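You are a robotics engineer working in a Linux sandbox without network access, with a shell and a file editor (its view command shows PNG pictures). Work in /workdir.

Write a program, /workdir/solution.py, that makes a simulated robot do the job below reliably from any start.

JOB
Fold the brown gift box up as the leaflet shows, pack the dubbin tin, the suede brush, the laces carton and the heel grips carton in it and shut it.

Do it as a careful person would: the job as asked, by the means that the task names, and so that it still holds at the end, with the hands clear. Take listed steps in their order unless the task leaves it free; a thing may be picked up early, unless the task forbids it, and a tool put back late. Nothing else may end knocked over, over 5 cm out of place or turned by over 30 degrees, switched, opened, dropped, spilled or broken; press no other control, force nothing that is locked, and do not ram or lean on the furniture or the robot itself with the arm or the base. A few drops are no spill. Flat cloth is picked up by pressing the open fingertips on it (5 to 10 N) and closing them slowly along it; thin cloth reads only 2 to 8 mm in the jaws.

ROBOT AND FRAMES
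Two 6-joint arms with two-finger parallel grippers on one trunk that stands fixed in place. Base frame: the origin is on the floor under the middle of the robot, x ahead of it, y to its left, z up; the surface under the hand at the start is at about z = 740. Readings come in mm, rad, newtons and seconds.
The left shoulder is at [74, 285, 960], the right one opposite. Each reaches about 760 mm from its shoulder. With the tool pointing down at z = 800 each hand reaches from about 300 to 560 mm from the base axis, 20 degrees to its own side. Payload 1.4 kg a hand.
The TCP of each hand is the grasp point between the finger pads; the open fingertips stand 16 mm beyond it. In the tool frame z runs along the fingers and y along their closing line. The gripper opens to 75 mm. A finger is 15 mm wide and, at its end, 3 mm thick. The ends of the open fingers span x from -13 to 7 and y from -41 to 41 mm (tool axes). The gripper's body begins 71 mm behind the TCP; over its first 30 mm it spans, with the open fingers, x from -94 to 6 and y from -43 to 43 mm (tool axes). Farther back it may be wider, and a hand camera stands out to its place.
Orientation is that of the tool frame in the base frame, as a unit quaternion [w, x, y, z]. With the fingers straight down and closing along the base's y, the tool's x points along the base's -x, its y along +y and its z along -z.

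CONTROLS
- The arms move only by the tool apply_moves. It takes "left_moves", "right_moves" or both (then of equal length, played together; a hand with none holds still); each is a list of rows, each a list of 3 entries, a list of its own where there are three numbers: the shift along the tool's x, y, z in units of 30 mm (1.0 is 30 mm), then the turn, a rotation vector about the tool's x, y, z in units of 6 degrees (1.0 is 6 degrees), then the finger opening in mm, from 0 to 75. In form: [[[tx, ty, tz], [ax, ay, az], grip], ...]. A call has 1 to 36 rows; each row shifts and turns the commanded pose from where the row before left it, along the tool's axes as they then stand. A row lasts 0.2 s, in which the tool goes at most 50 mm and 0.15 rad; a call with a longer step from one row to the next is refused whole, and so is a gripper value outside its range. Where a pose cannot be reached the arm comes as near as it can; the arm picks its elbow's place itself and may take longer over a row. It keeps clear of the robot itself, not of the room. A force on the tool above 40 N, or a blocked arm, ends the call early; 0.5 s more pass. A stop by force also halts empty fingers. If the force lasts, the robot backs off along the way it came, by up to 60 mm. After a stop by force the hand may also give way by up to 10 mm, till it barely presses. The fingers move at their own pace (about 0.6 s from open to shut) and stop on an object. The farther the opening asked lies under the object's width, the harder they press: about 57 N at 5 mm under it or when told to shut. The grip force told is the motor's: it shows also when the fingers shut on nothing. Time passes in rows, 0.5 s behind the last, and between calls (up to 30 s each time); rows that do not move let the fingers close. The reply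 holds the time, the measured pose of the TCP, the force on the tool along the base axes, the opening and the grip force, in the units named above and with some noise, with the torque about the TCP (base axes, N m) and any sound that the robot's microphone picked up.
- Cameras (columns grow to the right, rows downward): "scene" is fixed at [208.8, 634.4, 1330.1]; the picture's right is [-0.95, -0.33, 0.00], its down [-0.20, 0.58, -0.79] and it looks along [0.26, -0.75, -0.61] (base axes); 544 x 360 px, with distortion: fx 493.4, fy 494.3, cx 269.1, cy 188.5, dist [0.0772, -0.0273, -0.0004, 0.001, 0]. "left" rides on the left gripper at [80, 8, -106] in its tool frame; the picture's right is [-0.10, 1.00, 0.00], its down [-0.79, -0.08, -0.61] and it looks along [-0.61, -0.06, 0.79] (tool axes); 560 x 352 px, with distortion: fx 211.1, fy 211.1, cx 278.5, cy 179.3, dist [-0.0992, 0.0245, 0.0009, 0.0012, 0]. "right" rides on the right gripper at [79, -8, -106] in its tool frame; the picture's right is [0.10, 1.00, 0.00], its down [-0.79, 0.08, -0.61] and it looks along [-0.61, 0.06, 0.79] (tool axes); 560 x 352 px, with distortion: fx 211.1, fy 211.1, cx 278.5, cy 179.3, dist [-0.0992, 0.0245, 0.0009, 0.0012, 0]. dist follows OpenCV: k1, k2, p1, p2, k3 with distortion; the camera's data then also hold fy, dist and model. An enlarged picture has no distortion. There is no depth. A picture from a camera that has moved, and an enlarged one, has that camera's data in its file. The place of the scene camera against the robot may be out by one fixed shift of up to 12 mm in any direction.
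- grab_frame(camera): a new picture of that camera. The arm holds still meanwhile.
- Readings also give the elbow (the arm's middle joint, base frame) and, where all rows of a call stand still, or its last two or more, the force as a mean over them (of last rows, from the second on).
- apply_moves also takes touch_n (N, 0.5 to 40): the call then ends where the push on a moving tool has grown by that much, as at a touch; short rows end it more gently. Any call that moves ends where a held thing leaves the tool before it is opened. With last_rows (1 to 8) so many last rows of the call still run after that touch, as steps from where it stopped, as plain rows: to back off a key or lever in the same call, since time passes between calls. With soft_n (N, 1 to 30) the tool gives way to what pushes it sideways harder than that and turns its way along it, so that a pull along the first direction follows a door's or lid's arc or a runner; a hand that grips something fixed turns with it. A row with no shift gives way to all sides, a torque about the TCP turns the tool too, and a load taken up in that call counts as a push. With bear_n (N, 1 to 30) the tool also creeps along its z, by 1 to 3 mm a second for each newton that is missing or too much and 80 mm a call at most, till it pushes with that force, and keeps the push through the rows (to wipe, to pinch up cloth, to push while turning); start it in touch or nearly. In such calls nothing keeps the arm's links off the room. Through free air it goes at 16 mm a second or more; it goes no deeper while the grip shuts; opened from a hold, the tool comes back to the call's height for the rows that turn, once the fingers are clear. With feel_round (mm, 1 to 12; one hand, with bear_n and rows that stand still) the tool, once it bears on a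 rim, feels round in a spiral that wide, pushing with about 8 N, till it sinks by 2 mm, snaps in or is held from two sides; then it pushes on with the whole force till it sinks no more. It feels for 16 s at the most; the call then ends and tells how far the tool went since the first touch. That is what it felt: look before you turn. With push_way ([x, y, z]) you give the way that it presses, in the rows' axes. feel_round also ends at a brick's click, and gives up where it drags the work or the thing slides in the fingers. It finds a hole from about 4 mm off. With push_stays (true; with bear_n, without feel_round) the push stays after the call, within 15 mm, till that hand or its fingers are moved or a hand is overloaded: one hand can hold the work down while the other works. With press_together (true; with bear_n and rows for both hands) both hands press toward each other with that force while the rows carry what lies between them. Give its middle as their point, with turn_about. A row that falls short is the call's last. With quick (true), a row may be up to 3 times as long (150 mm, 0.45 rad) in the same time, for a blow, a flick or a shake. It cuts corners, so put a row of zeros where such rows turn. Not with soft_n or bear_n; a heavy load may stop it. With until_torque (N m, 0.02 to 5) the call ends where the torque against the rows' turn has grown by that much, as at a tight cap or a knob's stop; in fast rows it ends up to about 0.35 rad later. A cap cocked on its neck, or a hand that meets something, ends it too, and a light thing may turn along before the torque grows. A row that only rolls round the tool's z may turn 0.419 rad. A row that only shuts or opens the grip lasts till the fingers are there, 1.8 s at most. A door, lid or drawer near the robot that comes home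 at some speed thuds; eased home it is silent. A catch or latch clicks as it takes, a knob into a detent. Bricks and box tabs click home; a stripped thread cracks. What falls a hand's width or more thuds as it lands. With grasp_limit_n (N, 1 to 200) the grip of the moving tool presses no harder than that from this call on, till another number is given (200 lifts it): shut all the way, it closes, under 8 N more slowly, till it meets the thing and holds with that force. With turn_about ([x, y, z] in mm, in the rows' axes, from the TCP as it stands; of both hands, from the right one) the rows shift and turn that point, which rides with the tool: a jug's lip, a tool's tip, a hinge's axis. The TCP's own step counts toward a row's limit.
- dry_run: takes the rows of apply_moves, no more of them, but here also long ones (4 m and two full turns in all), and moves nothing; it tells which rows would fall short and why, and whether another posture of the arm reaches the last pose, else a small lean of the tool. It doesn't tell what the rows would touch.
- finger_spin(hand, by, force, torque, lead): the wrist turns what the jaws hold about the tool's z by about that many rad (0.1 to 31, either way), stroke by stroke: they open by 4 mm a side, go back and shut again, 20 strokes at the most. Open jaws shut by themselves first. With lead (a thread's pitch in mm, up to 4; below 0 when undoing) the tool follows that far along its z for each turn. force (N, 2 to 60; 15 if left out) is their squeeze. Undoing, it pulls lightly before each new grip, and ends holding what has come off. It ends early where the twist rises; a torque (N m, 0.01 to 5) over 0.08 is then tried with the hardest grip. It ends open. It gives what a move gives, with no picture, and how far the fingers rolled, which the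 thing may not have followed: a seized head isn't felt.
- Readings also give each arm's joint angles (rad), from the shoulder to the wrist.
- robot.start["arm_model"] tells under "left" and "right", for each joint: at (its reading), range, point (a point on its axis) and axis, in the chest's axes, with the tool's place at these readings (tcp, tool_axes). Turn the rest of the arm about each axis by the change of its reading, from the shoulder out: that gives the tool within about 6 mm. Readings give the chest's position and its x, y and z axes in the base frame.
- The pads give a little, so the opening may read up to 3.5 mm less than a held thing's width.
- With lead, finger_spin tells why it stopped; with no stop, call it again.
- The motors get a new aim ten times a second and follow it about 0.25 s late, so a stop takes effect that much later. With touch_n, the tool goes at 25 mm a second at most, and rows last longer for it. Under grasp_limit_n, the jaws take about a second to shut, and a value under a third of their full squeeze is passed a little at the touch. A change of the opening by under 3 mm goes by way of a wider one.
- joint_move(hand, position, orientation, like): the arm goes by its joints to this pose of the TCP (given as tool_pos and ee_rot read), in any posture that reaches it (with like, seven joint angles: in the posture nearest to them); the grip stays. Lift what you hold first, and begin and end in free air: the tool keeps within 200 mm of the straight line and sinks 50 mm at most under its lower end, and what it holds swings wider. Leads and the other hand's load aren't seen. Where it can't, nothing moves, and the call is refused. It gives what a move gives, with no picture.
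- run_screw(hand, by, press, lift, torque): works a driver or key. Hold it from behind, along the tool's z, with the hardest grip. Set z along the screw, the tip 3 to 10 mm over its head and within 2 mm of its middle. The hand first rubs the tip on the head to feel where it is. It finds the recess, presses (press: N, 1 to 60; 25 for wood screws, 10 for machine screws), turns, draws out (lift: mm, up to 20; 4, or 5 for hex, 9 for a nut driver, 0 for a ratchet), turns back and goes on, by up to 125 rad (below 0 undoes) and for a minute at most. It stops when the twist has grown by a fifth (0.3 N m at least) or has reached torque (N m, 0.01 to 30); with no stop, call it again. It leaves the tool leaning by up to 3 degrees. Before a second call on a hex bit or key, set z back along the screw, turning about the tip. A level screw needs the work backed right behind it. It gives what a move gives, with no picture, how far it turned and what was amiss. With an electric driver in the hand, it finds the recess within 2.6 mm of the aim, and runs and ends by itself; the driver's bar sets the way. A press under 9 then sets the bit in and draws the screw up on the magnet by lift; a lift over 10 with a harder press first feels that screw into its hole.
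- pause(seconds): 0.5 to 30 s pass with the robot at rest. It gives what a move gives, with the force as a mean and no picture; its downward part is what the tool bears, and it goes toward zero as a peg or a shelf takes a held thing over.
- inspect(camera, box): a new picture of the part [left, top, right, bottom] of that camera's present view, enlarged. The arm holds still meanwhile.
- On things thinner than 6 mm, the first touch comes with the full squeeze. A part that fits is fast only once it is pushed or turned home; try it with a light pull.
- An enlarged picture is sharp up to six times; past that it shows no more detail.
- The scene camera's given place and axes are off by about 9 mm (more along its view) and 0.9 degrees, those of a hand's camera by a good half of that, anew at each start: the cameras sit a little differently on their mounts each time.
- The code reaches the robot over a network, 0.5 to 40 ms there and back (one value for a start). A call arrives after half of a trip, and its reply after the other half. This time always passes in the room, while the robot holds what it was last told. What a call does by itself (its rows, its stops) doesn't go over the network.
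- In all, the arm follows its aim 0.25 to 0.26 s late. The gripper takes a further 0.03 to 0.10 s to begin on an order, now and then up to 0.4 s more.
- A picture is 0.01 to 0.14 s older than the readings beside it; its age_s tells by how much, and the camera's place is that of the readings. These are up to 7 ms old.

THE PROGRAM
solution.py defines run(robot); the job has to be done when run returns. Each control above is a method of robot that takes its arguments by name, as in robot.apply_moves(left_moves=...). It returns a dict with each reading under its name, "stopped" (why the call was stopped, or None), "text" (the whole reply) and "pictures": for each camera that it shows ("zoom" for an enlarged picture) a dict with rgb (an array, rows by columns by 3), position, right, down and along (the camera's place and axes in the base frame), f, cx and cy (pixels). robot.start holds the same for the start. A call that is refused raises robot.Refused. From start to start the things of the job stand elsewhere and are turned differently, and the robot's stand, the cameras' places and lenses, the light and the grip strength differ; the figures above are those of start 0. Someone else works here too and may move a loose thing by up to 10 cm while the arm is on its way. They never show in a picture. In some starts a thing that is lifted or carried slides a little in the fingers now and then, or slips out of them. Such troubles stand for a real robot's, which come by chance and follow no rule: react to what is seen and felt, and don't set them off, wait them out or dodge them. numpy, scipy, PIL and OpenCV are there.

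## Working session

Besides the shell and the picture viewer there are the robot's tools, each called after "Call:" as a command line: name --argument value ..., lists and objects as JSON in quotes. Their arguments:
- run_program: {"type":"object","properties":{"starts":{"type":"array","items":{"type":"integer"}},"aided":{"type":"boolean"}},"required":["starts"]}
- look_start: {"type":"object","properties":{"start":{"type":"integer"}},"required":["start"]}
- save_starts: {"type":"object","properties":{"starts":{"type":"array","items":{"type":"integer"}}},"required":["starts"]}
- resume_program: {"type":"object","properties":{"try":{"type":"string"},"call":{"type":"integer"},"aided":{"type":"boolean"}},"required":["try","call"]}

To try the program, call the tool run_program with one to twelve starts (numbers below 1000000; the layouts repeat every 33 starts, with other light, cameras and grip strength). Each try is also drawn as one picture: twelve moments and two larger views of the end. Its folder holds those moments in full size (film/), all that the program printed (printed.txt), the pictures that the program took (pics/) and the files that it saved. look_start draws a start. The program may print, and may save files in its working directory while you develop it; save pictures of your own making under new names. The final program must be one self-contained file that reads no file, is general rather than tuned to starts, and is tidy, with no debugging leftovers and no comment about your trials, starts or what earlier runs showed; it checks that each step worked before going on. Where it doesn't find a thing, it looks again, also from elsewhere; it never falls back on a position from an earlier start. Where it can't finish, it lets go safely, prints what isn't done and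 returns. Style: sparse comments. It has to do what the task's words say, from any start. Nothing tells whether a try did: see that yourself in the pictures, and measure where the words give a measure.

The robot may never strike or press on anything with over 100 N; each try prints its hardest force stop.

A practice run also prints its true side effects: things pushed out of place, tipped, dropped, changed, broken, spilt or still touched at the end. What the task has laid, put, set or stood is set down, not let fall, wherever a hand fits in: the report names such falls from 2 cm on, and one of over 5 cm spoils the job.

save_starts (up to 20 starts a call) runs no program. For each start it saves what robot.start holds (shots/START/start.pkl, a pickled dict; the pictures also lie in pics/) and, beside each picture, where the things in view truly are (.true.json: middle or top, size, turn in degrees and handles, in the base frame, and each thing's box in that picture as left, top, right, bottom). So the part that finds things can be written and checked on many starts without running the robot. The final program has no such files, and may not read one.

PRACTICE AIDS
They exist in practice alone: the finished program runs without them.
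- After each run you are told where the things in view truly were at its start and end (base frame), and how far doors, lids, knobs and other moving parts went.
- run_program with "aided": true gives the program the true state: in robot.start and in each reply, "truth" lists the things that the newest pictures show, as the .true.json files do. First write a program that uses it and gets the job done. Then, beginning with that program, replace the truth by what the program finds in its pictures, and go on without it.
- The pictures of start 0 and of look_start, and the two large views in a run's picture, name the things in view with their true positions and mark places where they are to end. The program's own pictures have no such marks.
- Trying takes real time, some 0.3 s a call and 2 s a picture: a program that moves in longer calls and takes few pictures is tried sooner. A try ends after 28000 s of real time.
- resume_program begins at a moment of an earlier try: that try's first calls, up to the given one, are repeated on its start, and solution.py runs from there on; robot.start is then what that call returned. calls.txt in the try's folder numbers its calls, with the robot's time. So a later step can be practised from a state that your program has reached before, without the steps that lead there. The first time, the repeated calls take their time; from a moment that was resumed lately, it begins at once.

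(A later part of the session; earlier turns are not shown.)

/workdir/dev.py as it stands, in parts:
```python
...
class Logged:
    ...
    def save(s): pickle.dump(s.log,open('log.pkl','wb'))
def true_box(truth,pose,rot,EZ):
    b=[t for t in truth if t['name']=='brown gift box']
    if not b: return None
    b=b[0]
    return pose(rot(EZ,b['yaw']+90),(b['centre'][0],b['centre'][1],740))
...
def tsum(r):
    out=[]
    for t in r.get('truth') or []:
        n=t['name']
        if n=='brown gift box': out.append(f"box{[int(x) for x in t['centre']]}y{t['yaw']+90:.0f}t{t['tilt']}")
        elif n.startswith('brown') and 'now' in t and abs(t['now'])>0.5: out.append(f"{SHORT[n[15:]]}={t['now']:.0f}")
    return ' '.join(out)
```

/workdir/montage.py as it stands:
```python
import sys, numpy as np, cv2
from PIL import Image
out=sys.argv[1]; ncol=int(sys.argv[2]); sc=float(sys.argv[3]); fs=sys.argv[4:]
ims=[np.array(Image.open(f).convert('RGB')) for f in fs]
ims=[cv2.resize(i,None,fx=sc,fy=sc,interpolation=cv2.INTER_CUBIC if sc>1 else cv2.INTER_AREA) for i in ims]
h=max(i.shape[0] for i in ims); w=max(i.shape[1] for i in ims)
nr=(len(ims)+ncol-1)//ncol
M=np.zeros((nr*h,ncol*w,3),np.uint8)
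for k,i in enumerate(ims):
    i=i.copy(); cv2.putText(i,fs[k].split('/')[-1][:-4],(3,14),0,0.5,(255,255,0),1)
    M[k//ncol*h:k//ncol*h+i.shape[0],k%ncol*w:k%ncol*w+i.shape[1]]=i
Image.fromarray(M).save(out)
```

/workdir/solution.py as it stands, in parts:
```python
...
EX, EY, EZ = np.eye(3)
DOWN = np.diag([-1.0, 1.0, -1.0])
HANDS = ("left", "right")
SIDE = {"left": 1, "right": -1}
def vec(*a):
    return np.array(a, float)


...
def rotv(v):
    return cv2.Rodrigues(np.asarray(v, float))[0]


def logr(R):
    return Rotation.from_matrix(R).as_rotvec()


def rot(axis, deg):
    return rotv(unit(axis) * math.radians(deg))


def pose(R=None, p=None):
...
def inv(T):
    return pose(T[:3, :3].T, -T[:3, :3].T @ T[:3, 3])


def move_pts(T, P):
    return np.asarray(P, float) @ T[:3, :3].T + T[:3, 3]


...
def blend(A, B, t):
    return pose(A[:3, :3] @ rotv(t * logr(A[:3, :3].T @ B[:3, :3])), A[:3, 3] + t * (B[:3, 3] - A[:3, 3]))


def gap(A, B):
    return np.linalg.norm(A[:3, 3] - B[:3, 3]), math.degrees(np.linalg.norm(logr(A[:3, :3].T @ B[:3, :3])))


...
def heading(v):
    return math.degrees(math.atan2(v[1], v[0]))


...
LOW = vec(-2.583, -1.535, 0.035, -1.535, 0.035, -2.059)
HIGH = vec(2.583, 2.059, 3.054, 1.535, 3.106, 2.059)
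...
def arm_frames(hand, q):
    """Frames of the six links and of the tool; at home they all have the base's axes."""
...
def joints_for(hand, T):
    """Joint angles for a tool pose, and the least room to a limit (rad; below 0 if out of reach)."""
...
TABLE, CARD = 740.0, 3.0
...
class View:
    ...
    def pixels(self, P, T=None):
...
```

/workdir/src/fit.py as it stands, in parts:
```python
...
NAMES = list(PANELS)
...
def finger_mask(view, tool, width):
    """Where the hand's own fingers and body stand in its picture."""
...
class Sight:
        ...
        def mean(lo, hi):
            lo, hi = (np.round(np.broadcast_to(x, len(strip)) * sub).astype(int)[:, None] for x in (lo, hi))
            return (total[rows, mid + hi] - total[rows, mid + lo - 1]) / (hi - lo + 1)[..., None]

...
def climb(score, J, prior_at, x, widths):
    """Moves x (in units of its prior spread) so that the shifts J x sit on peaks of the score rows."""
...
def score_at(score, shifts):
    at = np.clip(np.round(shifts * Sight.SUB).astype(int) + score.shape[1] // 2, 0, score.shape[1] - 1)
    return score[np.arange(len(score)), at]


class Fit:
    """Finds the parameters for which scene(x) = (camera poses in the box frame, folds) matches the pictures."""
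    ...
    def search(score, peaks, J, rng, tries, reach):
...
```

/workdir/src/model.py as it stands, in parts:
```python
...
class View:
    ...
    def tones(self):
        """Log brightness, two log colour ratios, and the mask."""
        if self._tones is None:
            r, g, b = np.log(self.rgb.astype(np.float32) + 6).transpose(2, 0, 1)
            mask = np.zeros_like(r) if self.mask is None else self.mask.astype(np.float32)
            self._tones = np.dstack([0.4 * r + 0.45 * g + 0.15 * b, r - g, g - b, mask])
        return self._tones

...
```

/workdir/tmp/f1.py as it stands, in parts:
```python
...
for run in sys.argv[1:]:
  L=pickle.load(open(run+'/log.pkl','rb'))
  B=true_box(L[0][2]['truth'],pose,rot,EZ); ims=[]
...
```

View /workdir/tmp/m.png

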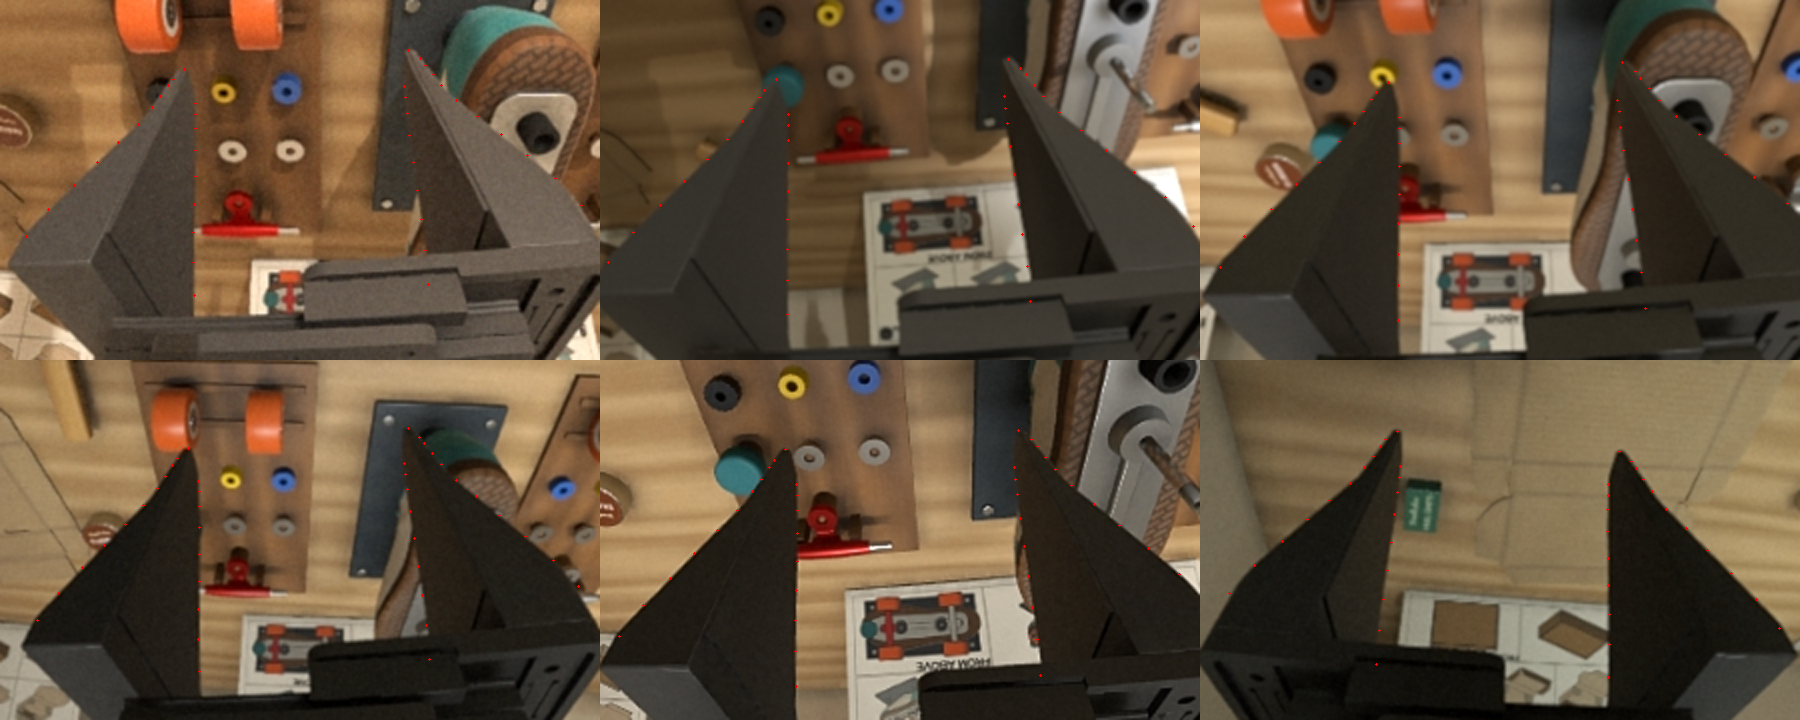

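```bash
cd /workdir; cat >> src/fit.py <<'E'


# Outline of a finger: (z, x) of the slanted edge of its inner face, (z, thickness) of its straight edge.
FINGER_SLANT = np.array([(-32, -38.9), (-24, -33.4), (-16, -28.2), (-8, -23.2), (0, -18), (6, -12.9), (10, -9.3),
                         (13, -6.7)])
FINGER_BACK = np.array([(-54, 24.2), (-46, 22.3), (-38, 19), (-30, 15.6), (-22, 12.3), (-14, 9), (-6, 6.8), (0, 5.7),
                        (6, 4.7), (10, 3.9)])


def camera_mount(view, mount, width):
    """The camera's true pose on the tool, from the outline of the fingers in its picture, and how well it fits."""
    marks = []
    for s in (1, -1):
        marks += [((x, s * width / 2, z), (d, 0, 1), -EX)
                  for (z, x), d in zip(FINGER_SLANT, np.gradient(*FINGER_SLANT.T[::-1]))]
        marks += [((6, s * (width / 2 + y), z), (0, s * d, 1), s * EY)
                  for (z, y), d in zip(FINGER_BACK, np.gradient(*FINGER_BACK.T[::-1]))]
        marks.append(((6, s * (width / 2 + 1.3), 16), EY, EX))
    P, along, outward = np.array(marks).transpose(1, 0, 2)

    def camera(x):
        return mount @ pose(rotv(np.radians(x[:3] * 0.5)), x[3:] * (4, 4, 7))

    x = np.zeros(6)
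    for reach in (40, 6):
        px = view.pixels(P, camera(x))
        t = view.pixels(P + 0.1 * along, camera(x)) - px
        t /= np.linalg.norm(t, axis=1)[:, None]
        n = t[:, ::-1] * (1, -1)
        n *= np.sign(((view.pixels(P + 0.1 * outward, camera(x)) - px) * n).sum(1))[:, None]
        s = np.arange(-2 * reach - 4, 2 * reach + 5) / 2
        grid = px[:, None, None] + vec(-1.2, 0, 1.2)[:, None, None] * t[:, None, None] + s[:, None] * n[:, None, None]
        strip = cv2.remap(view.tones(), grid.reshape(-1, len(s), 2).astype(np.float32), None, cv2.INTER_LINEAR)
        strip = strip.reshape(len(P), 3, len(s), 4).mean(1)
        light = np.exp(strip[..., 0])
        warm = light * (0.5 + strip[..., 1] + strip[..., 2])
        r = np.maximum(2 * (warm[:, 6:-2] - warm[:, 2:-6]) / (light[:, 8:] + light[:, :-8]), 0)
        score = r / (r + 0.3) * (r / np.maximum(ndimage.maximum_filter1d(r, 9, 1), 1e-6)) ** 4
        J = np.array([((view.pixels(P, camera(x + d)) - px) * n).sum(1) / 0.02 for d in np.eye(6) * 0.02]).T
        score, J = np.tile(score, (5, 1)), np.tile(J, (5, 1))
        if reach > 6:
            step = Fit.search(score - 0.7 * score.mean(1, keepdims=True), 2 * score, J, np.random.default_rng(0), 6000,
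                              reach)
        else:
            step = climb(2 * score, J, -x, np.zeros(6), (2, 1.2, 0.8))[0]
        x = x + step
    return camera(x), float(score_at(score, J @ step).mean())
E
cat > src/motion.py <<'E'


# ---------------------------------------------------------------- motion

STIFF = vec(80, 80, 80, 10, 10, 10)                 # N m / rad
STICK = np.radians([0.3, 1.15, 1.0, 1.5, 1.4, 1.7])  # lag of each joint behind its aim, from friction
TIP = 16.0


class Trouble(Exception):
    pass


def jacobian(hand, q, point):
    s = SIDE[hand]
    axes = (-s * EZ, EY, EY, EY, s * EX, s * EZ)
    return np.array([np.cross(F[:3, :3] @ a, point - F[:3, 3]) for F, a in zip(arm_frames(hand, q), axes)]).T


class Step:
    """One row: the tool's true pose, the opening, and the force that the tool is to exert at a point of it."""

    def __init__(self, T, grip, force=(0, 0, 0), at=(0, 0, TIP)):
        self.T, self.grip, self.force, self.at = T, float(grip), np.array(force, float), np.array(at, float)

    def toward(self, other, t):
        return Step(blend(self.T, other.T, t), self.grip + t * (other.grip - self.grip),
                    self.force + t * (other.force - self.force), self.at + t * (other.at - self.at))


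class Arm:
    def __init__(self, hand, reading):
        self.hand = hand
        self.offset = np.zeros(6)  # true joint angles less the read ones
        self.mount = None
        self.update(reading)
        self.resync()
        self.travel = np.zeros(6)

    def resync(self):
        self.aim = self.read.copy()
        self.q_goal = self.q.copy()
        self.goal = Step(self.true(), min(self.width, 75))
        self.way, self.trim = np.zeros(6), np.zeros(6)

    def update(self, r):
        h = self.hand
        w, x, y, z = r[h + "_ee_rot"]
        self.q = np.array(r[h + "_joint angles"])[[0, 1, 3, 4, 5, 6]]
        self.read = pose(Rotation.from_quat([x, y, z, w]).as_matrix(), r[h + "_tool_pos"])
        self.q += joints_for(h, self.read)[0] - self.q if abs(joints_for(h, self.read)[0] - self.q).max() < 0.02 else 0
        self.width = r[h + "_gripper_width"]
        self.force = np.array(r[h + "_ft_force"])

    def true(self):
        return arm_frames(self.hand, self.q + self.offset)[-1]

    def set_offset(self, offset):
        self.offset = offset
        self.goal = Step(arm_frames(self.hand, self.q_goal + offset)[-1], self.goal.grip, self.goal.force, self.goal.at)

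    def aim_for(self, step):
        """The pose to command so that friction and the wanted force leave the tool at the step's pose."""
        q = joints_for(self.hand, step.T)[0] - self.offset
        self.way = np.clip(self.way + (q - self.q_goal) / math.radians(0.12), -1, 1)
        self.travel += abs(q - self.q_goal)
        self.trim *= np.exp(-abs(q - self.q_goal) / math.radians(8))
        self.q_goal, self.goal = q, step
        load = jacobian(self.hand, q + self.offset, move_pts(step.T, step.at)).T @ step.force / 1000
        q = q + STICK * self.way + self.trim + load / STIFF
        return arm_frames(self.hand, np.clip(q, LOW + 0.01, HIGH - 0.01))[-1]


class Rig:
    def __init__(self, robot):
        self.robot = robot
        self.arm = {h: Arm(h, robot.start) for h in HANDS}
        self.last = robot.start

    def note(self, reading):
        self.last = reading
        for arm in self.arm.values():
            arm.update(reading)

    def play(self, left=None, right=None, **options):
        paths = {h: p for h, p in (("left", left), ("right", right)) if p}
        count = max(len(p) for p in paths.values())
        rows = {h: [] for h in paths}
        for k in range(count):
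            steps = {h: p[min(k, len(p) - 1)] for h, p in paths.items()}
            aims = {h: self.arm[h].aim_for(s) for h, s in steps.items()}
            parts = max(math.ceil(max(d / 48, a / 8.3, 0.01)) for d, a in (gap(self.arm[h].aim, aims[h]) for h in paths))
            for h in paths:
                arm = self.arm[h]
                first = arm.aim
                for i in range(parts):
                    T = blend(first, aims[h], (i + 1) / parts)
                    D = inv(arm.aim) @ T
                    rows[h].append([(D[:3, 3] / 30).tolist(), (np.degrees(logr(D[:3, :3])) / 6).tolist(), steps[h].grip])
                    arm.aim = T
        for k in range(0, len(rows[h]), 36):
            self.note(self.robot.apply_moves(**{h + "_moves": r[k:k + 36] for h, r in rows.items()}, **options))
            if self.last["stopped"]:
                for h in paths:
                    self.arm[h].resync()
                raise Trouble(self.last["stopped"])
        return self.last

    def line(self, hand, *steps, speed=30.0, turn=6.0):
        """Rows from the arm's present goal through the steps."""
        out, a = [], self.arm[hand].goal
        for b in steps:
            d, ang = gap(a.T, b.T)
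            n = math.ceil(max(d / speed, ang / turn, np.linalg.norm(b.force - a.force) / 4, 1))
            out += [a.toward(b, (i + 1) / n) for i in range(n)]
            a = b
        return out

    def go(self, hand, *steps, **pace):
        return self.play(**{hand: self.line(hand, *steps, **pace)})

    def settle(self, hand, within=0.8, tries=3):
        """In free air: takes out what the joints have fallen short of the goal."""
        arm = self.arm[hand]
        for _ in range(tries):
            if np.linalg.norm(move_pts(arm.true(), arm.goal.at) - move_pts(arm.goal.T, arm.goal.at)) < within:
                return
            miss = arm.q_goal - arm.q
            far = abs(miss) > np.radians([0.05, 0.05, 0.05, 0.12, 0.12, 0.3])
            turned = far & (miss * arm.way < 0)
            arm.trim += np.where(far & ~turned, miss, 0)
            arm.trim = np.where(turned, arm.trim - 2 * (arm.trim + miss * -1) * 0 + miss, arm.trim)
            arm.way = np.where(far, np.sign(miss), arm.way)
            self.play(**{hand: [arm.goal]})
E
cat > src/world.py <<'E'


# ---------------------------------------------------------------- what is known of the arms and the box

FOLDS = NAMES[1:]
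JOINT_DOUBT = vec(1.2, 1.5, 2.0, 3.0, 2.5, 2.5)  # degrees, fixed for a start
PLAY_DOUBT = vec(0.35, 0.25, 0.3, 0.8, 0.7, 0.9)  # degrees, changes as a joint moves


class World:
    """A Kalman filter over the joints' errors, the box's place and its folds."""

    def __init__(self, rig, place, doubt):
        self.rig = rig
        self.mean = np.r_[np.zeros(24), place, np.zeros(len(FOLDS))]
        self.cov = np.diag(np.r_[JOINT_DOUBT, PLAY_DOUBT, JOINT_DOUBT, PLAY_DOUBT, doubt, np.zeros(len(FOLDS))] ** 2)

    @property
    def box(self):
        return self.box_at(self.mean[24:27])

    @staticmethod
    def box_at(place):
        return pose(rot(EZ, place[2]), (place[0], place[1], TABLE))

    @property
    def angles(self):
        return dict(zip(FOLDS, self.mean[27:]))

    def loosen(self, shift, turn):
        self.cov[24:27, 24:27] += np.diag(vec(shift, shift, turn) ** 2)

    def expect(self, name, angle, doubt=0.0):
        k = 27 + FOLDS.index(name)
        self.mean[k], self.cov[k], self.cov[:, k] = angle, 0, 0
        self.cov[k, k] = doubt ** 2

    def age(self, hand):
        arm, k = self.rig.arm[hand], 6 + 12 * HANDS.index(hand)
        keep = np.ones(len(self.mean))
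        keep[k:k + 6] = 0.97 * np.exp(-np.degrees(arm.travel) / 12)
        arm.travel = np.zeros(6)
        self.mean *= keep
        self.cov *= np.outer(keep, keep)
        self.cov[k:k + 6, k:k + 6] += np.diag(PLAY_DOUBT ** 2 * (1 - keep[k:k + 6] ** 2))

    def picture(self, hand):
        arm = self.rig.arm[hand]
        reply = self.rig.robot.grab_frame(camera=hand)
        view = View(reply["pictures"][hand])
        if arm.mount is None:
            arm.mount, quality = camera_mount(view, inv(arm.read) @ view.T, arm.width)
            print("mount", hand, arm.mount[:3, 3], quality)
        view.mask = finger_mask(view, view.T @ inv(arm.mount), arm.width)
        self.reply = reply
        return view

    def look(self, hand, panels=None, least=0.33):
        arm, k = self.rig.arm[hand], 12 * HANDS.index(hand)
        view = self.picture(hand)
        self.age(hand)
        free = [j for j in range(27, len(self.mean)) if self.cov[j, j] > 0.01]
        pick = np.eye(len(self.mean))
        A = np.r_[pick[k:k + 6] + pick[k + 6:k + 12], pick[24:27], pick[free]]
        S = A @ self.cov @ A.T
        L, known = np.linalg.cholesky(S), self.angles

        def scene(z):
            y = A @ self.mean + L @ z
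            camera = arm_frames(hand, arm.q + np.radians(y[:6]))[-1] @ arm.mount
            return [inv(self.box_at(y[6:9])) @ camera], {**known, **{FOLDS[j - 27]: a for j, a in zip(free, y[9:])}}

        fit = Fit([view], scene, np.full(len(S), 1.3), panels)
        self.fit, self.view, self.seen = fit, view, scene(fit.x)
        if fit.count < 25 or fit.quality < least:
            return False
        left = np.linalg.inv(np.eye(len(S)) + 0.5 * (fit.H - np.eye(len(S))) / 1.3 ** 2)
        gain = self.cov @ A.T @ np.linalg.inv(S)
        self.mean += gain @ L @ fit.x
        self.cov -= gain @ (S - L @ left @ L.T) @ gain.T
        for i, h in enumerate(HANDS):
            self.rig.arm[h].set_offset(np.radians(self.mean[12 * i:12 * i + 6] + self.mean[12 * i + 6:12 * i + 12]))
        return True
E
python3 - <<'E'
s=open('/workdir/src/motion.py').read()
s=s.replace("""            turned = far & (miss * arm.way < 0)
            arm.trim += np.where(far & ~turned, miss, 0)
            arm.trim = np.where(turned, arm.trim - 2 * (arm.trim + miss * -1) * 0 + miss, arm.trim)
""","""            turned = far & (miss * arm.way < 0)
            arm.trim = np.where(turned, -(arm.trim + miss), np.where(far, arm.trim + miss, arm.trim))
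""")
open('/workdir/src/motion.py','w').write(s)
E
echo "kin model motion fit world" > order.txt
cat > b.sh <<'E'
cd /workdir; (for f in $(cat order.txt); do cat src/$f.py; done; cat tmp/head.py ${1:-tmp/e.py}) > solution.py; python3 -m py_compile solution.py
E
cat > tmp/head.py <<'E'
import sys; sys.path.insert(0,'/workdir')
from dev import *
def run(robot):
    robot=Logged(robot); rig=Rig(robot)
    robot.extra=lambda:{h:(a.aim.copy(),a.goal.T.copy(),a.q_goal.copy(),a.way.copy()) for h,a in rig.arm.items()}
    try: exp(robot,rig)
    except Trouble as e: print('TROUBLE',e)
    finally: robot.save()
def tool(R,p,at=(0,0,TIP)):
    return pose(R,np.array(p,float)-R@np.array(at,float))
def show(W,h,tag='',cam=None,box=None,look=False):
    rig=W.rig; a=rig.arm[h]
    if look:
        ok=W.look(h); r=W.reply; tag+=f' look {ok} q={W.fit.quality:.2f} n={W.fit.count}'
    else: r=rig.robot.inspect(camera=cam or h,box=list(box)) if box else rig.robot.grab_frame(camera=cam or h)
    T=inv(W.box)@a.true(); G=inv(W.box)@a.goal.T
    print(rig.robot.n,tag,'at',move_pts(T,a.goal.at),'err',move_pts(T,a.goal.at)-move_pts(G,a.goal.at),np.degrees(logr(T[:3,:3]@G[:3,:3].T)),'F',a.force@W.box[:3,:3],'w',a.width,rig.last[h+'_grip_force'],tsum(r))
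def start_world(robot,rig):
    B=true_box(robot.start['truth'],pose,rot,EZ)
    W=World(rig,(B[0,3],B[1,3],heading(B[:3,0])),(2,2,1))
    def S(R,p,g,F=(0,0,0),at=(0,0,TIP)): return Step(W.box@tool(R,p,at),g,W.box[:3,:3]@np.array(F,float),at)
    return W,S
E
cat > tmp/e.py <<'E'
def exp(robot,rig):
    W,S=start_world(robot,rig)
    h='right'
    rig.play(left=rig.line('left',S(DOWN,(-30,200,200),75)),right=rig.line(h,S(DOWN,(0,-60,130),75)))
    show(W,h,'high',look=True)
    # inner finger is +y
    for inner,press,turn,squeeze in((10,15,14,8),(10,22,14,25)):
        w=41.1+inner+6; at=(0,w/2,TIP); y0=-101.5+inner+3
        rig.go(h,S(DOWN,(0,y0,30),w,at=at)); show(W,h,'near',look=True)
        R0=rot(EX,3)@DOWN
        rig.go(h,S(R0,(0,y0,10),w,at=at),speed=8); rig.settle(h); show(W,h,'nearer',look=True)
        rig.go(h,S(R0,(0,y0,3),w,at=at),S(R0,(0,y0,3),w,(0,0,-8),at=at),speed=3); show(W,h,'down',look=True)
        w2=w-6-squeeze/11-2
        rig.go(h,*[S(R0,(0,y0,3),w2,(0,0,-8),at=at)]*4); show(W,h,'shut',box=(170,100,390,240))
        at=(0,w2/2,TIP)
        for a in (-3,-8,-14,-20,-30):
            g=(41.1**2+inner**2+2*41.1*inner*math.cos(math.radians(-a*1.25)))**.5-squeeze/11-2
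            rig.go(h,S(rot(EX,a)@DOWN,(0,y0-3,3),w2,(0,0,-press),at=at),turn=2); show(W,h,f'turn {a}',box=(170,100,390,240))
        rig.go(h,*[S(rot(EX,a)@DOWN,(0,y0-3,3),75,(0,0,-5),at=at)]*3,S(DOWN,(0,y0,70),75,at=at)); show(W,h,'off')
        W.loosen(3,1); W.expect(('side',-1),10,10)
        show(W,h,'again',look=True); print(W.angles[('side',-1)])
E
sh b.sh
```

```text
(no output)
```

Call:
run_program --starts '[4]' --aided true

```text
start 4: the program ran to its end; ended at 37 s after 50 calls; force stops 0; side effects: none; picture: runs/012_start4/film.png
truly, at the start (base frame, mm): brown gift box middle [369.0, -44.0, 741.0], turned -91.0 degrees; dubbin tin middle [432.0, 230.0, 751.0], turned 20.0 degrees; brown gift box inside top [370.0, -44.0, 743.0], turned -91.0 degrees; suede brush middle [327.0, 188.0, 753.0], turned 8.0 degrees; laces carton middle [494.0, -262.0, 749.0], turned 38.0 degrees; heel grips carton middle [277.0, -295.0, 749.0], turned 24.0 degrees; brown gift box right front ear middle [275.0, -165.0, 741.0], turned to -0.0 degrees (shut 90.0, open 0.0); brown gift box right side middle [366.0, -168.0, 741.0], turned to 0.0 degrees (shut 90.0, open 0.0); brown gift box front wall middle [279.0, -43.0, 741.0], turned to -0.0 degrees (shut 90.0, open 0.0); brown gift box wall top middle [255.0, -42.0, 741.0], turned to -0.0 degrees (shut 90.0, open 0.0); brown gift box inner wall middle [230.0, -41.0, 741.0], turned to 0.0 degrees (shut 90.0, open 0.0); brown gift box left front ear middle [280.0, 80.0, 741.0], turned to -0.0 degrees (shut 90.0, open 0.0); brown gift box right back ear middle [455.0, -169.0, 741.0], turned to 0.0 degrees (shut 90.0, open 0.0); brown gift box left side middle [371.0, 79.0, 741.0], turned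 to 0.0 degrees (shut 90.0, open 0.0); brown gift box back wall middle [458.0, -46.0, 741.0], turned to -0.0 degrees (shut 90.0, open 0.0); brown gift box left back ear middle [460.0, 77.0, 741.0], turned to 0.0 degrees (shut 90.0, open 0.0)
truly, at the end (base frame, mm): brown gift box middle [366.0, -42.0, 742.0], turned -92.0 degrees; dubbin tin middle [432.0, 230.0, 751.0], turned 20.0 degrees; brown gift box inside top [368.0, -42.0, 743.0], turned -92.0 degrees; suede brush middle [327.0, 188.0, 753.0], turned 8.0 degrees; laces carton middle [494.0, -262.0, 749.0], turned 38.0 degrees; heel grips carton middle [277.0, -295.0, 749.0], turned 24.0 degrees; brown gift box right side middle [362.0, -165.0, 742.0], turned to 1.3 degrees (shut 90.0, open 0.0); brown gift box right back ear middle [451.0, -168.0, 742.0], turned to 0.2 degrees (shut 90.0, open 0.0); brown gift box right front ear middle [271.0, -162.0, 742.0], turned to 0.0 degrees (shut 90.0, open 0.0); brown gift box back wall middle [455.0, -45.0, 742.0], turned to 0.0 degrees (shut 90.0, open 0.0); brown gift box front wall middle [277.0, -39.0, 742.0], turned to 0.0 degrees (shut 90.0, open 0.0); brown gift box wall top middle [252.0, -39.0, 742.0], turned to -0.0 degrees (shut 90.0, open 0.0); brown gift box right lid wing middle [539.0, -160.0, 742.0], turned to 0.0 degrees (shut 90.0, open 0.0); brown gift box inner wall middle [228.0, -38.0, 742.0], turned to -0.0 degrees (shut 90.0, open 0.0); brown gift box left side middle [370.0, 81.0, 742.0], turned to -0.0 degrees (shut 90.0, open 0.0); brown gift box lid middle [539.0, -47.0, 742.0], turned to -0.0 degrees (shut 90.0, open 0.0)
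truly, parts that move: brown gift box right front ear turns from 90 (shut) to 0 (open) degrees: -0 at the start, -0 to -0 on the way, 0 at the end; brown gift box right side turns from 90 (shut) to 0 (open) degrees: 0 at the start, 0 to 12.3 on the way, 1.3 at the end; brown gift box front wall turns from 90 (shut) to 0 (open) degrees: -0 at the start, -0 to -0 on the way, 0 at the end; brown gift box wall top turns from 90 (shut) to 0 (open) degrees: -0 at the start, -0 to -0 on the way, -0 at the end; brown gift box inner wall turns from 90 (shut) to 0 (open) degrees: 0 at the start, 0 to 0 on the way, -0 at the end; brown gift box left front ear turns from 90 (shut) to 0 (open) degrees: -0 at the start, -0 to -0 on the way, -0 at the end; brown gift box right back ear turns from 90 (shut) to 0 (open) degrees: 0 at the start, 0 to 0.2 on the way, 0.2 at the end; brown gift box left side turns from 90 (shut) to 0 (open) degrees: 0 at the start, 0 to 0 on the way, -0 at the end
0.7] F [ 2.   0.9 11.9] w 49.1 5.3 box[368, -46, 741]y-1t0
15 turn -3 at [ -2.6 -93.2   1.6] err [-2.6 -1.7 -1.4] [-0.4  1.3 -0.4] F [-4.6 -3.3 14.5] w 48.9 4.6 box[368, -46, 741]y-1t0 Rs=7
17 turn -8 at [ -2.6 -92.6   1.6] err [-2.6 -1.1 -1.4] [-0.2  1.2 -0.4] F [-3.5 -2.3 14.5] w 48.3 0.1 box[368, -46, 741]y-1t0
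19 turn -14 at [ -2.4 -91.8   2.1] err [-2.4 -0.3 -0.9] [-0.5  0.7 -0.6] F [-3.8 -3.8 14.8] w 47.9 0.0 box[368, -46, 741]y-1t0
21 turn -20 at [ -2.5 -91.1   2.3] err [-2.5  0.4 -0.7] [ 0.1  0.6 -0.6] F [-4.8 -3.9 16. ] w 47.7 0.0 box[368, -46, 741]y-1t0
23 turn -30 at [ -2.8 -90.    2.5] err [-2.8  1.5 -0.5] [-0.1  0.4 -0.6] F [-4.4 -3.7 14.3] w 47.5 0.0 box[368, -46, 741]y-1t0
25 off at [  1.5 -89.2  67.8] err [ 1.5 -0.7 -2.2] [ 0.2 -0.6  0.6] F [ 5.3  2.9 -0.3] w 74.8 0.1 box[368, -44, 742]y-1t0
26 again look True q=0.52 n=223 at [  0.7 -89.3  66. ] err [ 1.5 -0.7 -2.2] [ 0.2 -0.6  0.6] F [ 5.3  2.9 -0.3] w 74.8 0.1 box[368, -44, 742]y-1t0
3.093349548881566
28 near look True q=0.53 n=182 at [ -3.3 -89.6  28.5] err [-4.8 -0.4 -2.3] [0.2 1.2 1.2] F [-0.5  1.3  1.6] w 57.3 0.0 box[368, -44, 742]y-1t0
33 nearer look True q=0.49 n=171 at [  0.7 -89.5   9.9] err [ 0.9 -0.3  0.2] [-0.1  0.1 -0.7] F [ 2.1  0.2 -3.8] w 57.3 0.1 box[368, -44, 742]y-1t0
35 down look True q=0.48 n=158 at [  6.4 -86.8   3. ] err [ 5.3  1.  -1.6] [ 0.2 -1.  -0.7] F [ 3.   1.7 13.3] w 56.9 0.1 box[368, -44, 742]y-1t0
37 shut at [  6.3 -90.2   1.6] err [ 6.3 -1.7 -1.4] [-0.7 -1.4 -0.7] F [ 0.9 -0.9 13.6] w 48.3 7.1 box[368, -45, 741]y-1t0
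39 turn -3 at [  5.4 -95.    1. ] err [ 5.4 -3.5 -2. ] [-0.6 -0.6 -0.6] F [-2.  -3.7 22.7] w 48.3 5.9 box[368, -45, 741]y-1t0 Rs=7
41 turn -8 at [  5.5 -94.5   1.2] err [ 5.5 -3.  -1.8] [-0.3 -0.6 -0.5] F [-1.7 -3.8 22. ] w 48.1 4.3 box[368, -45, 741]y-1t0 Rs=12
43 turn -14 at [  5.7 -93.1   1.9] err [ 5.7 -1.6 -1.1] [-0.8 -0.9 -0.5] F [-1.8 -3.4 22.6] w 46.4 0.0 box[368, -45, 741]y-1t0 Rs=1
45 turn -20 at [  5.5 -92.    2.2] err [ 5.5 -0.5 -0.8] [-0.7 -0.8 -0.4] F [-2.5 -2.9 21.6] w 46.2 0.1 box[368, -45, 741]y-1t0 Rs=1
47 turn -30 at [  5.4 -90.7   2. ] err [ 5.4  0.8 -1. ] [-0.1 -1.2 -0.4] F [-2.4 -3.2 22.7] w 46.0 0.1 box[368, -45, 741]y-1t0 Rs=1
49 off at [  2.9 -91.2  68.1] err [ 2.9 -2.7 -1.9] [-0.8 -0.6  0.4] F [ 7.4  3.  -0.5] w 75.0 0.1 box[366, -42, 742]y-2t0 Rs=1
50 again look True q=0.52 n=222 at [  3.7 -92.   66.6] err [ 2.9 -2.7 -1.9] [-0.8 -0.6  0.4] F [ 7.4  3.  -0.5] w 75.0 0.1 box[366, -42, 742]y-2t0 Rs=1
3.827000249498721
```

```bash
cd /workdir; head -8 runs/012_start4/printed.txt; ls runs/012_start4/pics; python3 montage.py tmp/m.png 3 1 runs/012_start4/pics/0{35,37,39,41,43,47}*.png
```

```text
mount right [  77.7   -9.7 -108. ] 0.657049834728241
2 high look True q=0.57 n=258 at [  5.  -62.3 125.3] err [ 2.8 -1.1 -3. ] [-0.6 -0.4 -0.9] F [-5.3 -5.1 -1.9] w 75.0 0.1 box[369, -44, 741]y-1t0
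4 near look True q=0.51 n=185 at [ -5.6 -86.9  27.9] err [-7.  -0.7 -3.3] [-0.1  1.6  0.3] F [0.  0.  2.3] w 57.3 0.1 box[369, -44, 741]y-1t0
9 nearer look True q=0.48 n=173 at [ -0.7 -88.9  10.5] err [-0.2 -0.4  0.7] [-0.2  0.3 -0.4] F [ 5.3  2.4 -1.9] w 57.3 0.1 box[369, -44, 741]y-1t0
11 down look True q=0.48 n=161 at [ -1.5 -89.    2. ] err [-2.3 -1.8 -2.4] [-0.5  0.6 -0.6] F [-0.2  0.8 10.1] w 57.1 0.0 box[369, -44, 741]y-1t0
13 shut at [ -1.4 -91.    1.3] err [-1.4 -2.5 -1.7] [-0.6  0.4 -0.7] F [ 2.   0.9 11.9] w 49.1 5.3 box[368, -46, 741]y-1t0
15 turn -3 at [ -2.6 -93.2   1.6] err [-2.6 -1.7 -1.4] [-0.4  1.3 -0.4] F [-4.6 -3.3 14.5] w 48.9 4.6 box[368, -46, 741]y-1t0 Rs=7
17 turn -8 at [ -2.6 -92.6   1.6] err [-2.6 -1.1 -1.4] [-0.2  1.2 -0.4] F [-3.5 -2.3 14.5] w 48.3 0.1 box[368, -46, 741]y-1t0
000_left.json
000_left.png
000_right.json
000_right.png
000_scene.json
000_scene.png
002_right.json
002_right.png
004_right.json
004_right.png
010_right.json
010_right.png
012_right.json
012_right.png
014_zoom.json
014_zoom.png
017_zoom.json
017_zoom.png
019_zoom.json
019_zoom.png
021_zoom.json
021_zoom.png
023_zoom.json
023_zoom.png
026_zoom.json
026_zoom.png
028_right.json
028_right.png
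029_right.json
029_right.png
031_right.json
031_right.png
037_right.json
037_right.png
039_right.json
039_right.png
042_zoom.json
042_zoom.png
044_zoom.json
044_zoom.png
046_zoom.json
046_zoom.png
048_zoom.json
048_zoom.png
051_zoom.json
051_zoom.png
053_zoom.json
053_zoom.png
055_right.json
055_right.png
056_right.json
056_right.pngTraceback (most recent call last):
  File "/workdir/montage.py", line 4, in <module>
    ims=[np.array(Image.open(f).convert('RGB')) for f in fs]
                  ~~~~~~~~~~^^^
    fp = builtins.open(filename, "rb")
FileNotFoundError: [Errno 2] No such file or directory: 'runs/012_start4/pics/035*.png'
```

View /workdir/tmp/m.png

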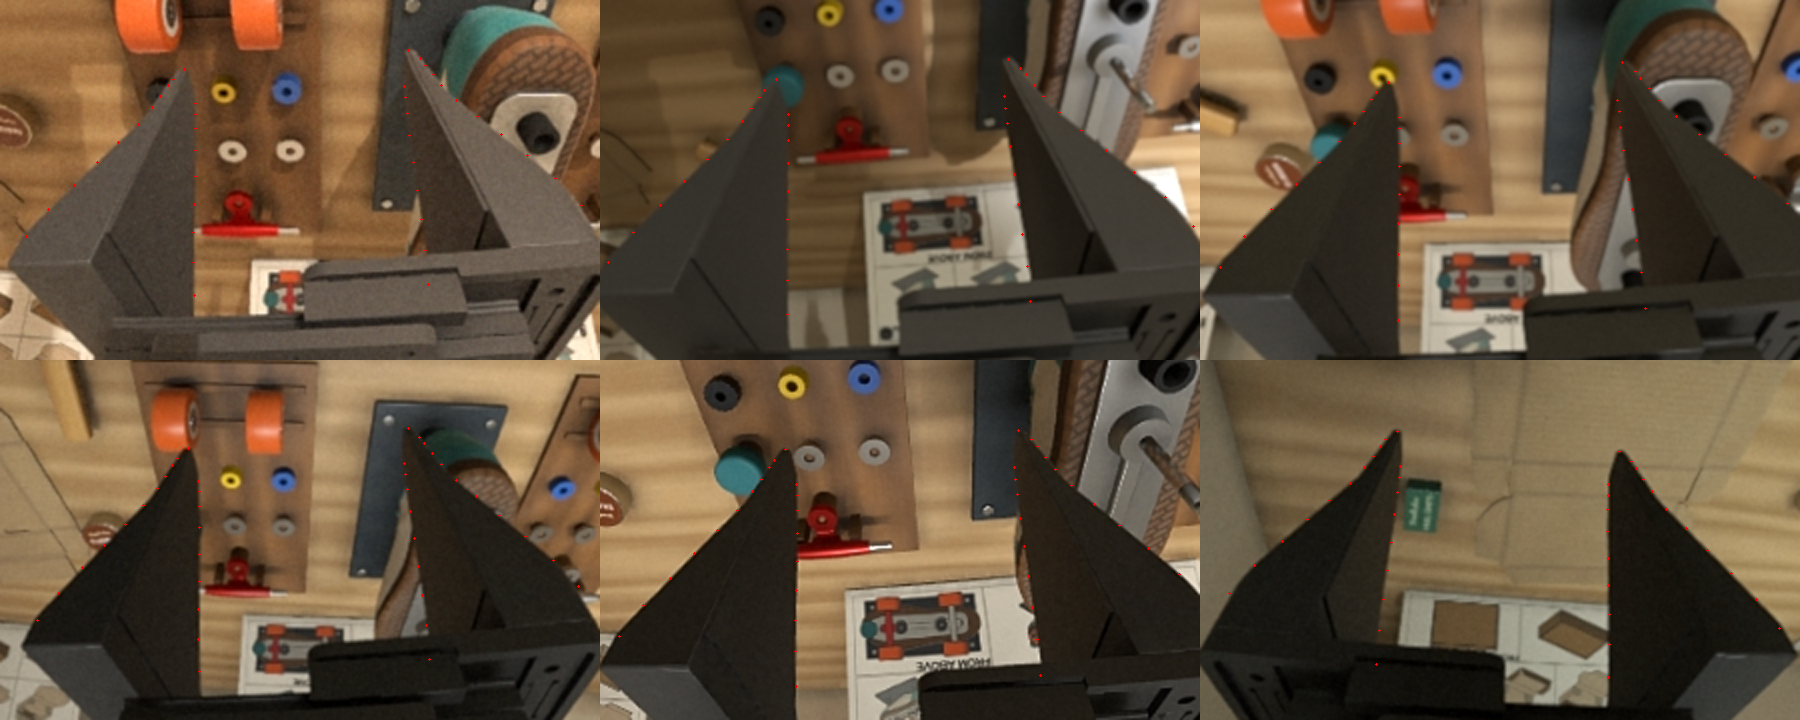

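```bash
cd /workdir; cat > pm.py <<'E'
# pm.py run ncol scale calls... : montage of logged pictures by call number (a:b ranges allowed)
import sys,pickle,glob,os,numpy as np,cv2
from PIL import Image
run=sys.argv[1]
if run=='-': run=max(glob.glob('/workdir/runs/*'),key=os.path.getmtime)
else: run=sorted(glob.glob(f'/workdir/runs/{run}*'))[0]
L=pickle.load(open(run+'/log.pkl','rb')); ncol=int(sys.argv[2]); sc=float(sys.argv[3]); ks=[]
for a in sys.argv[4:] or [f'1:{len(L)}']:
    ks+=list(range(*map(int,a.split(':')))) if ':' in a else [int(a)]
ims=[]
for k in ks:
    if k<len(L):
      for n,p in (L[k][2].get('pictures') or {}).items():
        im=np.ascontiguousarray(p['rgb']); f=sc*560/im.shape[1]; im=cv2.resize(im,None,fx=f,fy=f,interpolation=cv2.INTER_AREA if f<1 else cv2.INTER_CUBIC)
        cv2.putText(im,f"{k} {L[k][1].get('camera','')}",(4,14),0,.5,(255,255,0),1,cv2.LINE_AA); ims.append(im)
h=max(i.shape[0] for i in ims); w=max(i.shape[1] for i in ims); M=np.zeros(((len(ims)+ncol-1)//ncol*h,ncol*w,3),np.uint8)
for k,i in enumerate(ims): M[k//ncol*h:k//ncol*h+i.shape[0],k%ncol*w:k%ncol*w+i.shape[1]]=i
Image.fromarray(M).save('/workdir/tmp/m.png'); print(run,len(ims))
E
cat > tmp/e.py <<'E'
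def exp(robot,rig):
    W,S=start_world(robot,rig)
    h='right'
    rig.play(left=rig.line('left',S(DOWN,(-30,200,200),75)),right=rig.line(h,S(DOWN,(0,-60,130),75)))
    show(W,h,'high',look=True)
    for inner,press,squeeze in((10,24,10),):
        w=41.1+inner+6; at=(0,w/2,TIP); y0=-101.5+inner+3
        rig.go(h,S(DOWN,(0,y0,30),w,at=at)); show(W,h,'near',look=True)
        R0=rot(EX,2)@DOWN
        rig.go(h,S(R0,(0,y0,10),w,at=at),speed=8); rig.settle(h); show(W,h,'nearer',look=True)
        rig.go(h,S(R0,(0,y0,3),w,at=at),S(R0,(0,y0,3),w,(0,0,-press),at=at),speed=3); show(W,h,'down')
        rig.play(right=[S(R0,(0,y0,3),0,(0,0,-press),at=at)]*3,grasp_limit_n=squeeze); show(W,h,'shut',box=(170,100,390,240))
        for a in (-4,-10,-16,-22,-30,-38,-46):
            at=(0,rig.arm[h].width/2,TIP)
            rig.go(h,S(rot(EX,a)@DOWN,(0,y0-3,3),0,(0,0,-press),at=at),turn=2); show(W,h,f'turn {a}',box=(170,100,390,240))
        rig.go(h,*[S(rot(EX,a)@DOWN,(0,y0-3,3),75,(0,0,-5),at=at)]*3,S(DOWN,(0,y0,70),75,at=at)); show(W,h,'off')
E
sh b.sh
```

```text
(no output)
```

Call:
run_program --starts '[4]' --aided true

```text
start 4: the program ran to its end; ended at 26 s after 28 calls; force stops 0; side effects: gift is still touched; picture: runs/013_start4/film.png
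truly, at the start (base frame, mm): brown gift box middle [369.0, -44.0, 741.0], turned -91.0 degrees; dubbin tin middle [432.0, 230.0, 751.0], turned 20.0 degrees; brown gift box inside top [370.0, -44.0, 743.0], turned -91.0 degrees; suede brush middle [327.0, 188.0, 753.0], turned 8.0 degrees; laces carton middle [494.0, -262.0, 749.0], turned 38.0 degrees; heel grips carton middle [277.0, -295.0, 749.0], turned 24.0 degrees; brown gift box right front ear middle [275.0, -165.0, 741.0], turned to -0.0 degrees (shut 90.0, open 0.0); brown gift box right side middle [366.0, -168.0, 741.0], turned to 0.0 degrees (shut 90.0, open 0.0); brown gift box front wall middle [279.0, -43.0, 741.0], turned to -0.0 degrees (shut 90.0, open 0.0); brown gift box wall top middle [255.0, -42.0, 741.0], turned to -0.0 degrees (shut 90.0, open 0.0); brown gift box inner wall middle [230.0, -41.0, 741.0], turned to 0.0 degrees (shut 90.0, open 0.0); brown gift box left front ear middle [280.0, 80.0, 741.0], turned to -0.0 degrees (shut 90.0, open 0.0); brown gift box right back ear middle [455.0, -169.0, 741.0], turned to 0.0 degrees (shut 90.0, open 0.0); brown gift box left side middle [371.0, 79.0, 741.0], turned to 0.0 degrees (shut 90.0, open 0.0); brown gift box back wall middle [458.0, -46.0, 741.0], turned to -0.0 degrees (shut 90.0, open 0.0); brown gift box left back ear middle [460.0, 77.0, 741.0], turned to 0.0 degrees (shut 90.0, open 0.0)
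truly, at the end (base frame, mm): brown gift box middle [369.0, -45.0, 741.0], turned -91.0 degrees; dubbin tin middle [432.0, 230.0, 751.0], turned 20.0 degrees; brown gift box inside top [370.0, -45.0, 743.0], turned -91.0 degrees; suede brush middle [327.0, 188.0, 753.0], turned 8.0 degrees; laces carton middle [494.0, -262.0, 749.0], turned 38.0 degrees; heel grips carton middle [277.0, -295.0, 749.0], turned 24.0 degrees; brown gift box right side middle [366.0, -166.0, 751.0], turned to 25.8 degrees (shut 90.0, open 0.0); brown gift box right front ear middle [275.0, -164.0, 751.0], turned to 0.1 degrees (shut 90.0, open 0.0); brown gift box right back ear middle [455.0, -167.0, 751.0], turned to 0.1 degrees (shut 90.0, open 0.0); brown gift box front wall middle [279.0, -43.0, 742.0], turned to 0.0 degrees (shut 90.0, open 0.0); brown gift box back wall middle [458.0, -47.0, 742.0], turned to 0.1 degrees (shut 90.0, open 0.0); brown gift box wall top middle [255.0, -43.0, 742.0], turned to -0.0 degrees (shut 90.0, open 0.0); brown gift box inner wall middle [230.0, -42.0, 742.0], turned to -0.0 degrees (shut 90.0, open 0.0); brown gift box right lid wing middle [542.0, -161.0, 742.0], turned to 0.1 degrees (shut 90.0, open 0.0); brown gift box lid middle [542.0, -48.0, 742.0], turned to -0.1 degrees (shut 90.0, open 0.0); brown gift box left side middle [371.0, 78.0, 742.0], turned to 0.0 degrees (shut 90.0, open 0.0)
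truly, parts that move: brown gift box right front ear turns from 90 (shut) to 0 (open) degrees: -0 at the start, -0 to 0.1 on the way, 0.1 at the end; brown gift box right side turns from 90 (shut) to 0 (open) degrees: 0 at the start, 0 to 59.4 on the way, 25.8 at the end; brown gift box front wall turns from 90 (shut) to 0 (open) degrees: -0 at the start, -0 to -0 on the way, 0 at the end; brown gift box wall top turns from 90 (shut) to 0 (open) degrees: -0 at the start, -0 to -0 on the way, -0 at the end; brown gift box inner wall turns from 90 (shut) to 0 (open) degrees: 0 at the start, 0 to 0 on the way, -0 at the end; brown gift box left front ear turns from 90 (shut) to 0 (open) degrees: -0 at the start, -0 to -0 on the way, -0 at the end; brown gift box right back ear turns from 90 (shut) to 0 (open) degrees: 0 at the start, 0 to 0.1 on the way, 0.1 at the end; brown gift box left side turns from 90 (shut) to 0 (open) degrees: 0 at the start, 0 to 0 on the way, 0 at the end
mount right [  77.7   -9.7 -108. ] 0.657049834728241
2 high look True q=0.57 n=258 at [  5.  -62.3 125.3] err [ 2.8 -1.1 -3. ] [-0.6 -0.4 -0.9] F [-5.3 -5.1 -1.9] w 75.0 0.1 box[369, -44, 741]y-1t0
4 near look True q=0.50 n=185 at [ -5.4 -87.5  28.1] err [-7.1 -1.1 -2.8] [0.2 1.5 0.4] F [0.  0.  2.3] w 57.3 0.1 box[369, -44, 741]y-1t0
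9 nearer look True q=0.46 n=175 at [ -1.6 -88.8  10.2] err [-1.6  0.5  0.4] [-0.1  0.4 -0.2] F [ 6.3  1.8 -2.7] w 57.3 0.0 box[369, -44, 741]y-1t0
11 down at [ -2.8 -90.   -1.6] err [-2.8 -1.5 -4.6] [-0.5  0.4 -0.3] F [-0.4  0.4 24.7] w 57.3 0.1 box[369, -44, 741]y-1t0
13 shut at [ -3.2 -89.5  -1.6] err [-3.2 -1.  -4.6] [-0.5  0.4 -0.1] F [-0.2 -0.6 24.5] w 54.6 8.9 box[369, -46, 741]y-1t0
15 turn -4 at [ -2.9 -90.2  -0.9] err [-2.9  1.3 -3.9] [ 0.5  1.3 -0.3] F [-3.5 -3.3 22. ] w 54.4 7.7 box[369, -46, 741]y-1t0 Rs=6
17 turn -10 at [ -2.6 -89.5  -0.6] err [-2.6  2.  -3.6] [ 0.5  1.4 -0.4] F [-2.2 -2.1 23.1] w 53.8 9.8 box[369, -46, 741]y-1t0 Rs=15
19 turn -16 at [ -2.7 -88.8  -0. ] err [-2.7  2.7 -3. ] [ 0.7  1.3 -0.6] F [-3.4 -4.3 23.6] w 53.3 7.0 box[369, -46, 741]y-1t0 Rs=22
21 turn -22 at [ -2.6 -87.9   0.4] err [-2.6  3.6 -2.6] [ 0.8  1.  -0.7] F [-3.1 -2.6 23.6] w 52.5 6.4 box[369, -46, 741]y-1t0 Rs=30
23 turn -30 at [ -2.9 -86.3   0.1] err [-2.9  5.2 -2.9] [ 1.1  0.5 -0.6] F [-3.7 -3.7 24.9] w 51.0 8.5 box[369, -46, 741]y-1t0 Rs=41
25 turn -38 at [ -3.2 -86.1   0.3] err [-3.2  5.4 -2.7] [ 0.9  0.4 -0.8] F [-4.8 -4.6 25.1] w 48.9 6.1 box[369, -46, 741]y-1t0 Rs=51
27 turn -46 at [ -3.4 -87.    0.1] err [-3.4  4.5 -2.9] [ 0.8  0.2 -0.9] F [-4.5 -3.8 24.7] w 46.0 4.9 box[369, -46, 741]y-1t0 Rs=59
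TROUBLE stopped in row 2 (right hand): the held thing left the tool; the commanded pose is now the measured one
```

```bash
cd /workdir; python3 pm.py - 3 1 11 13 17 21 25 27; grep -n "" runs/013_start4/calls.txt | tail -5 | cut -c1-300
```

```text
/workdir/runs/013_start4 6
24:24 23.8 s apply_moves
25:25 23.8 s inspect
26:26 25.1 s apply_moves
27:27 25.2 s inspect
28:28 26.1 s apply_moves
```

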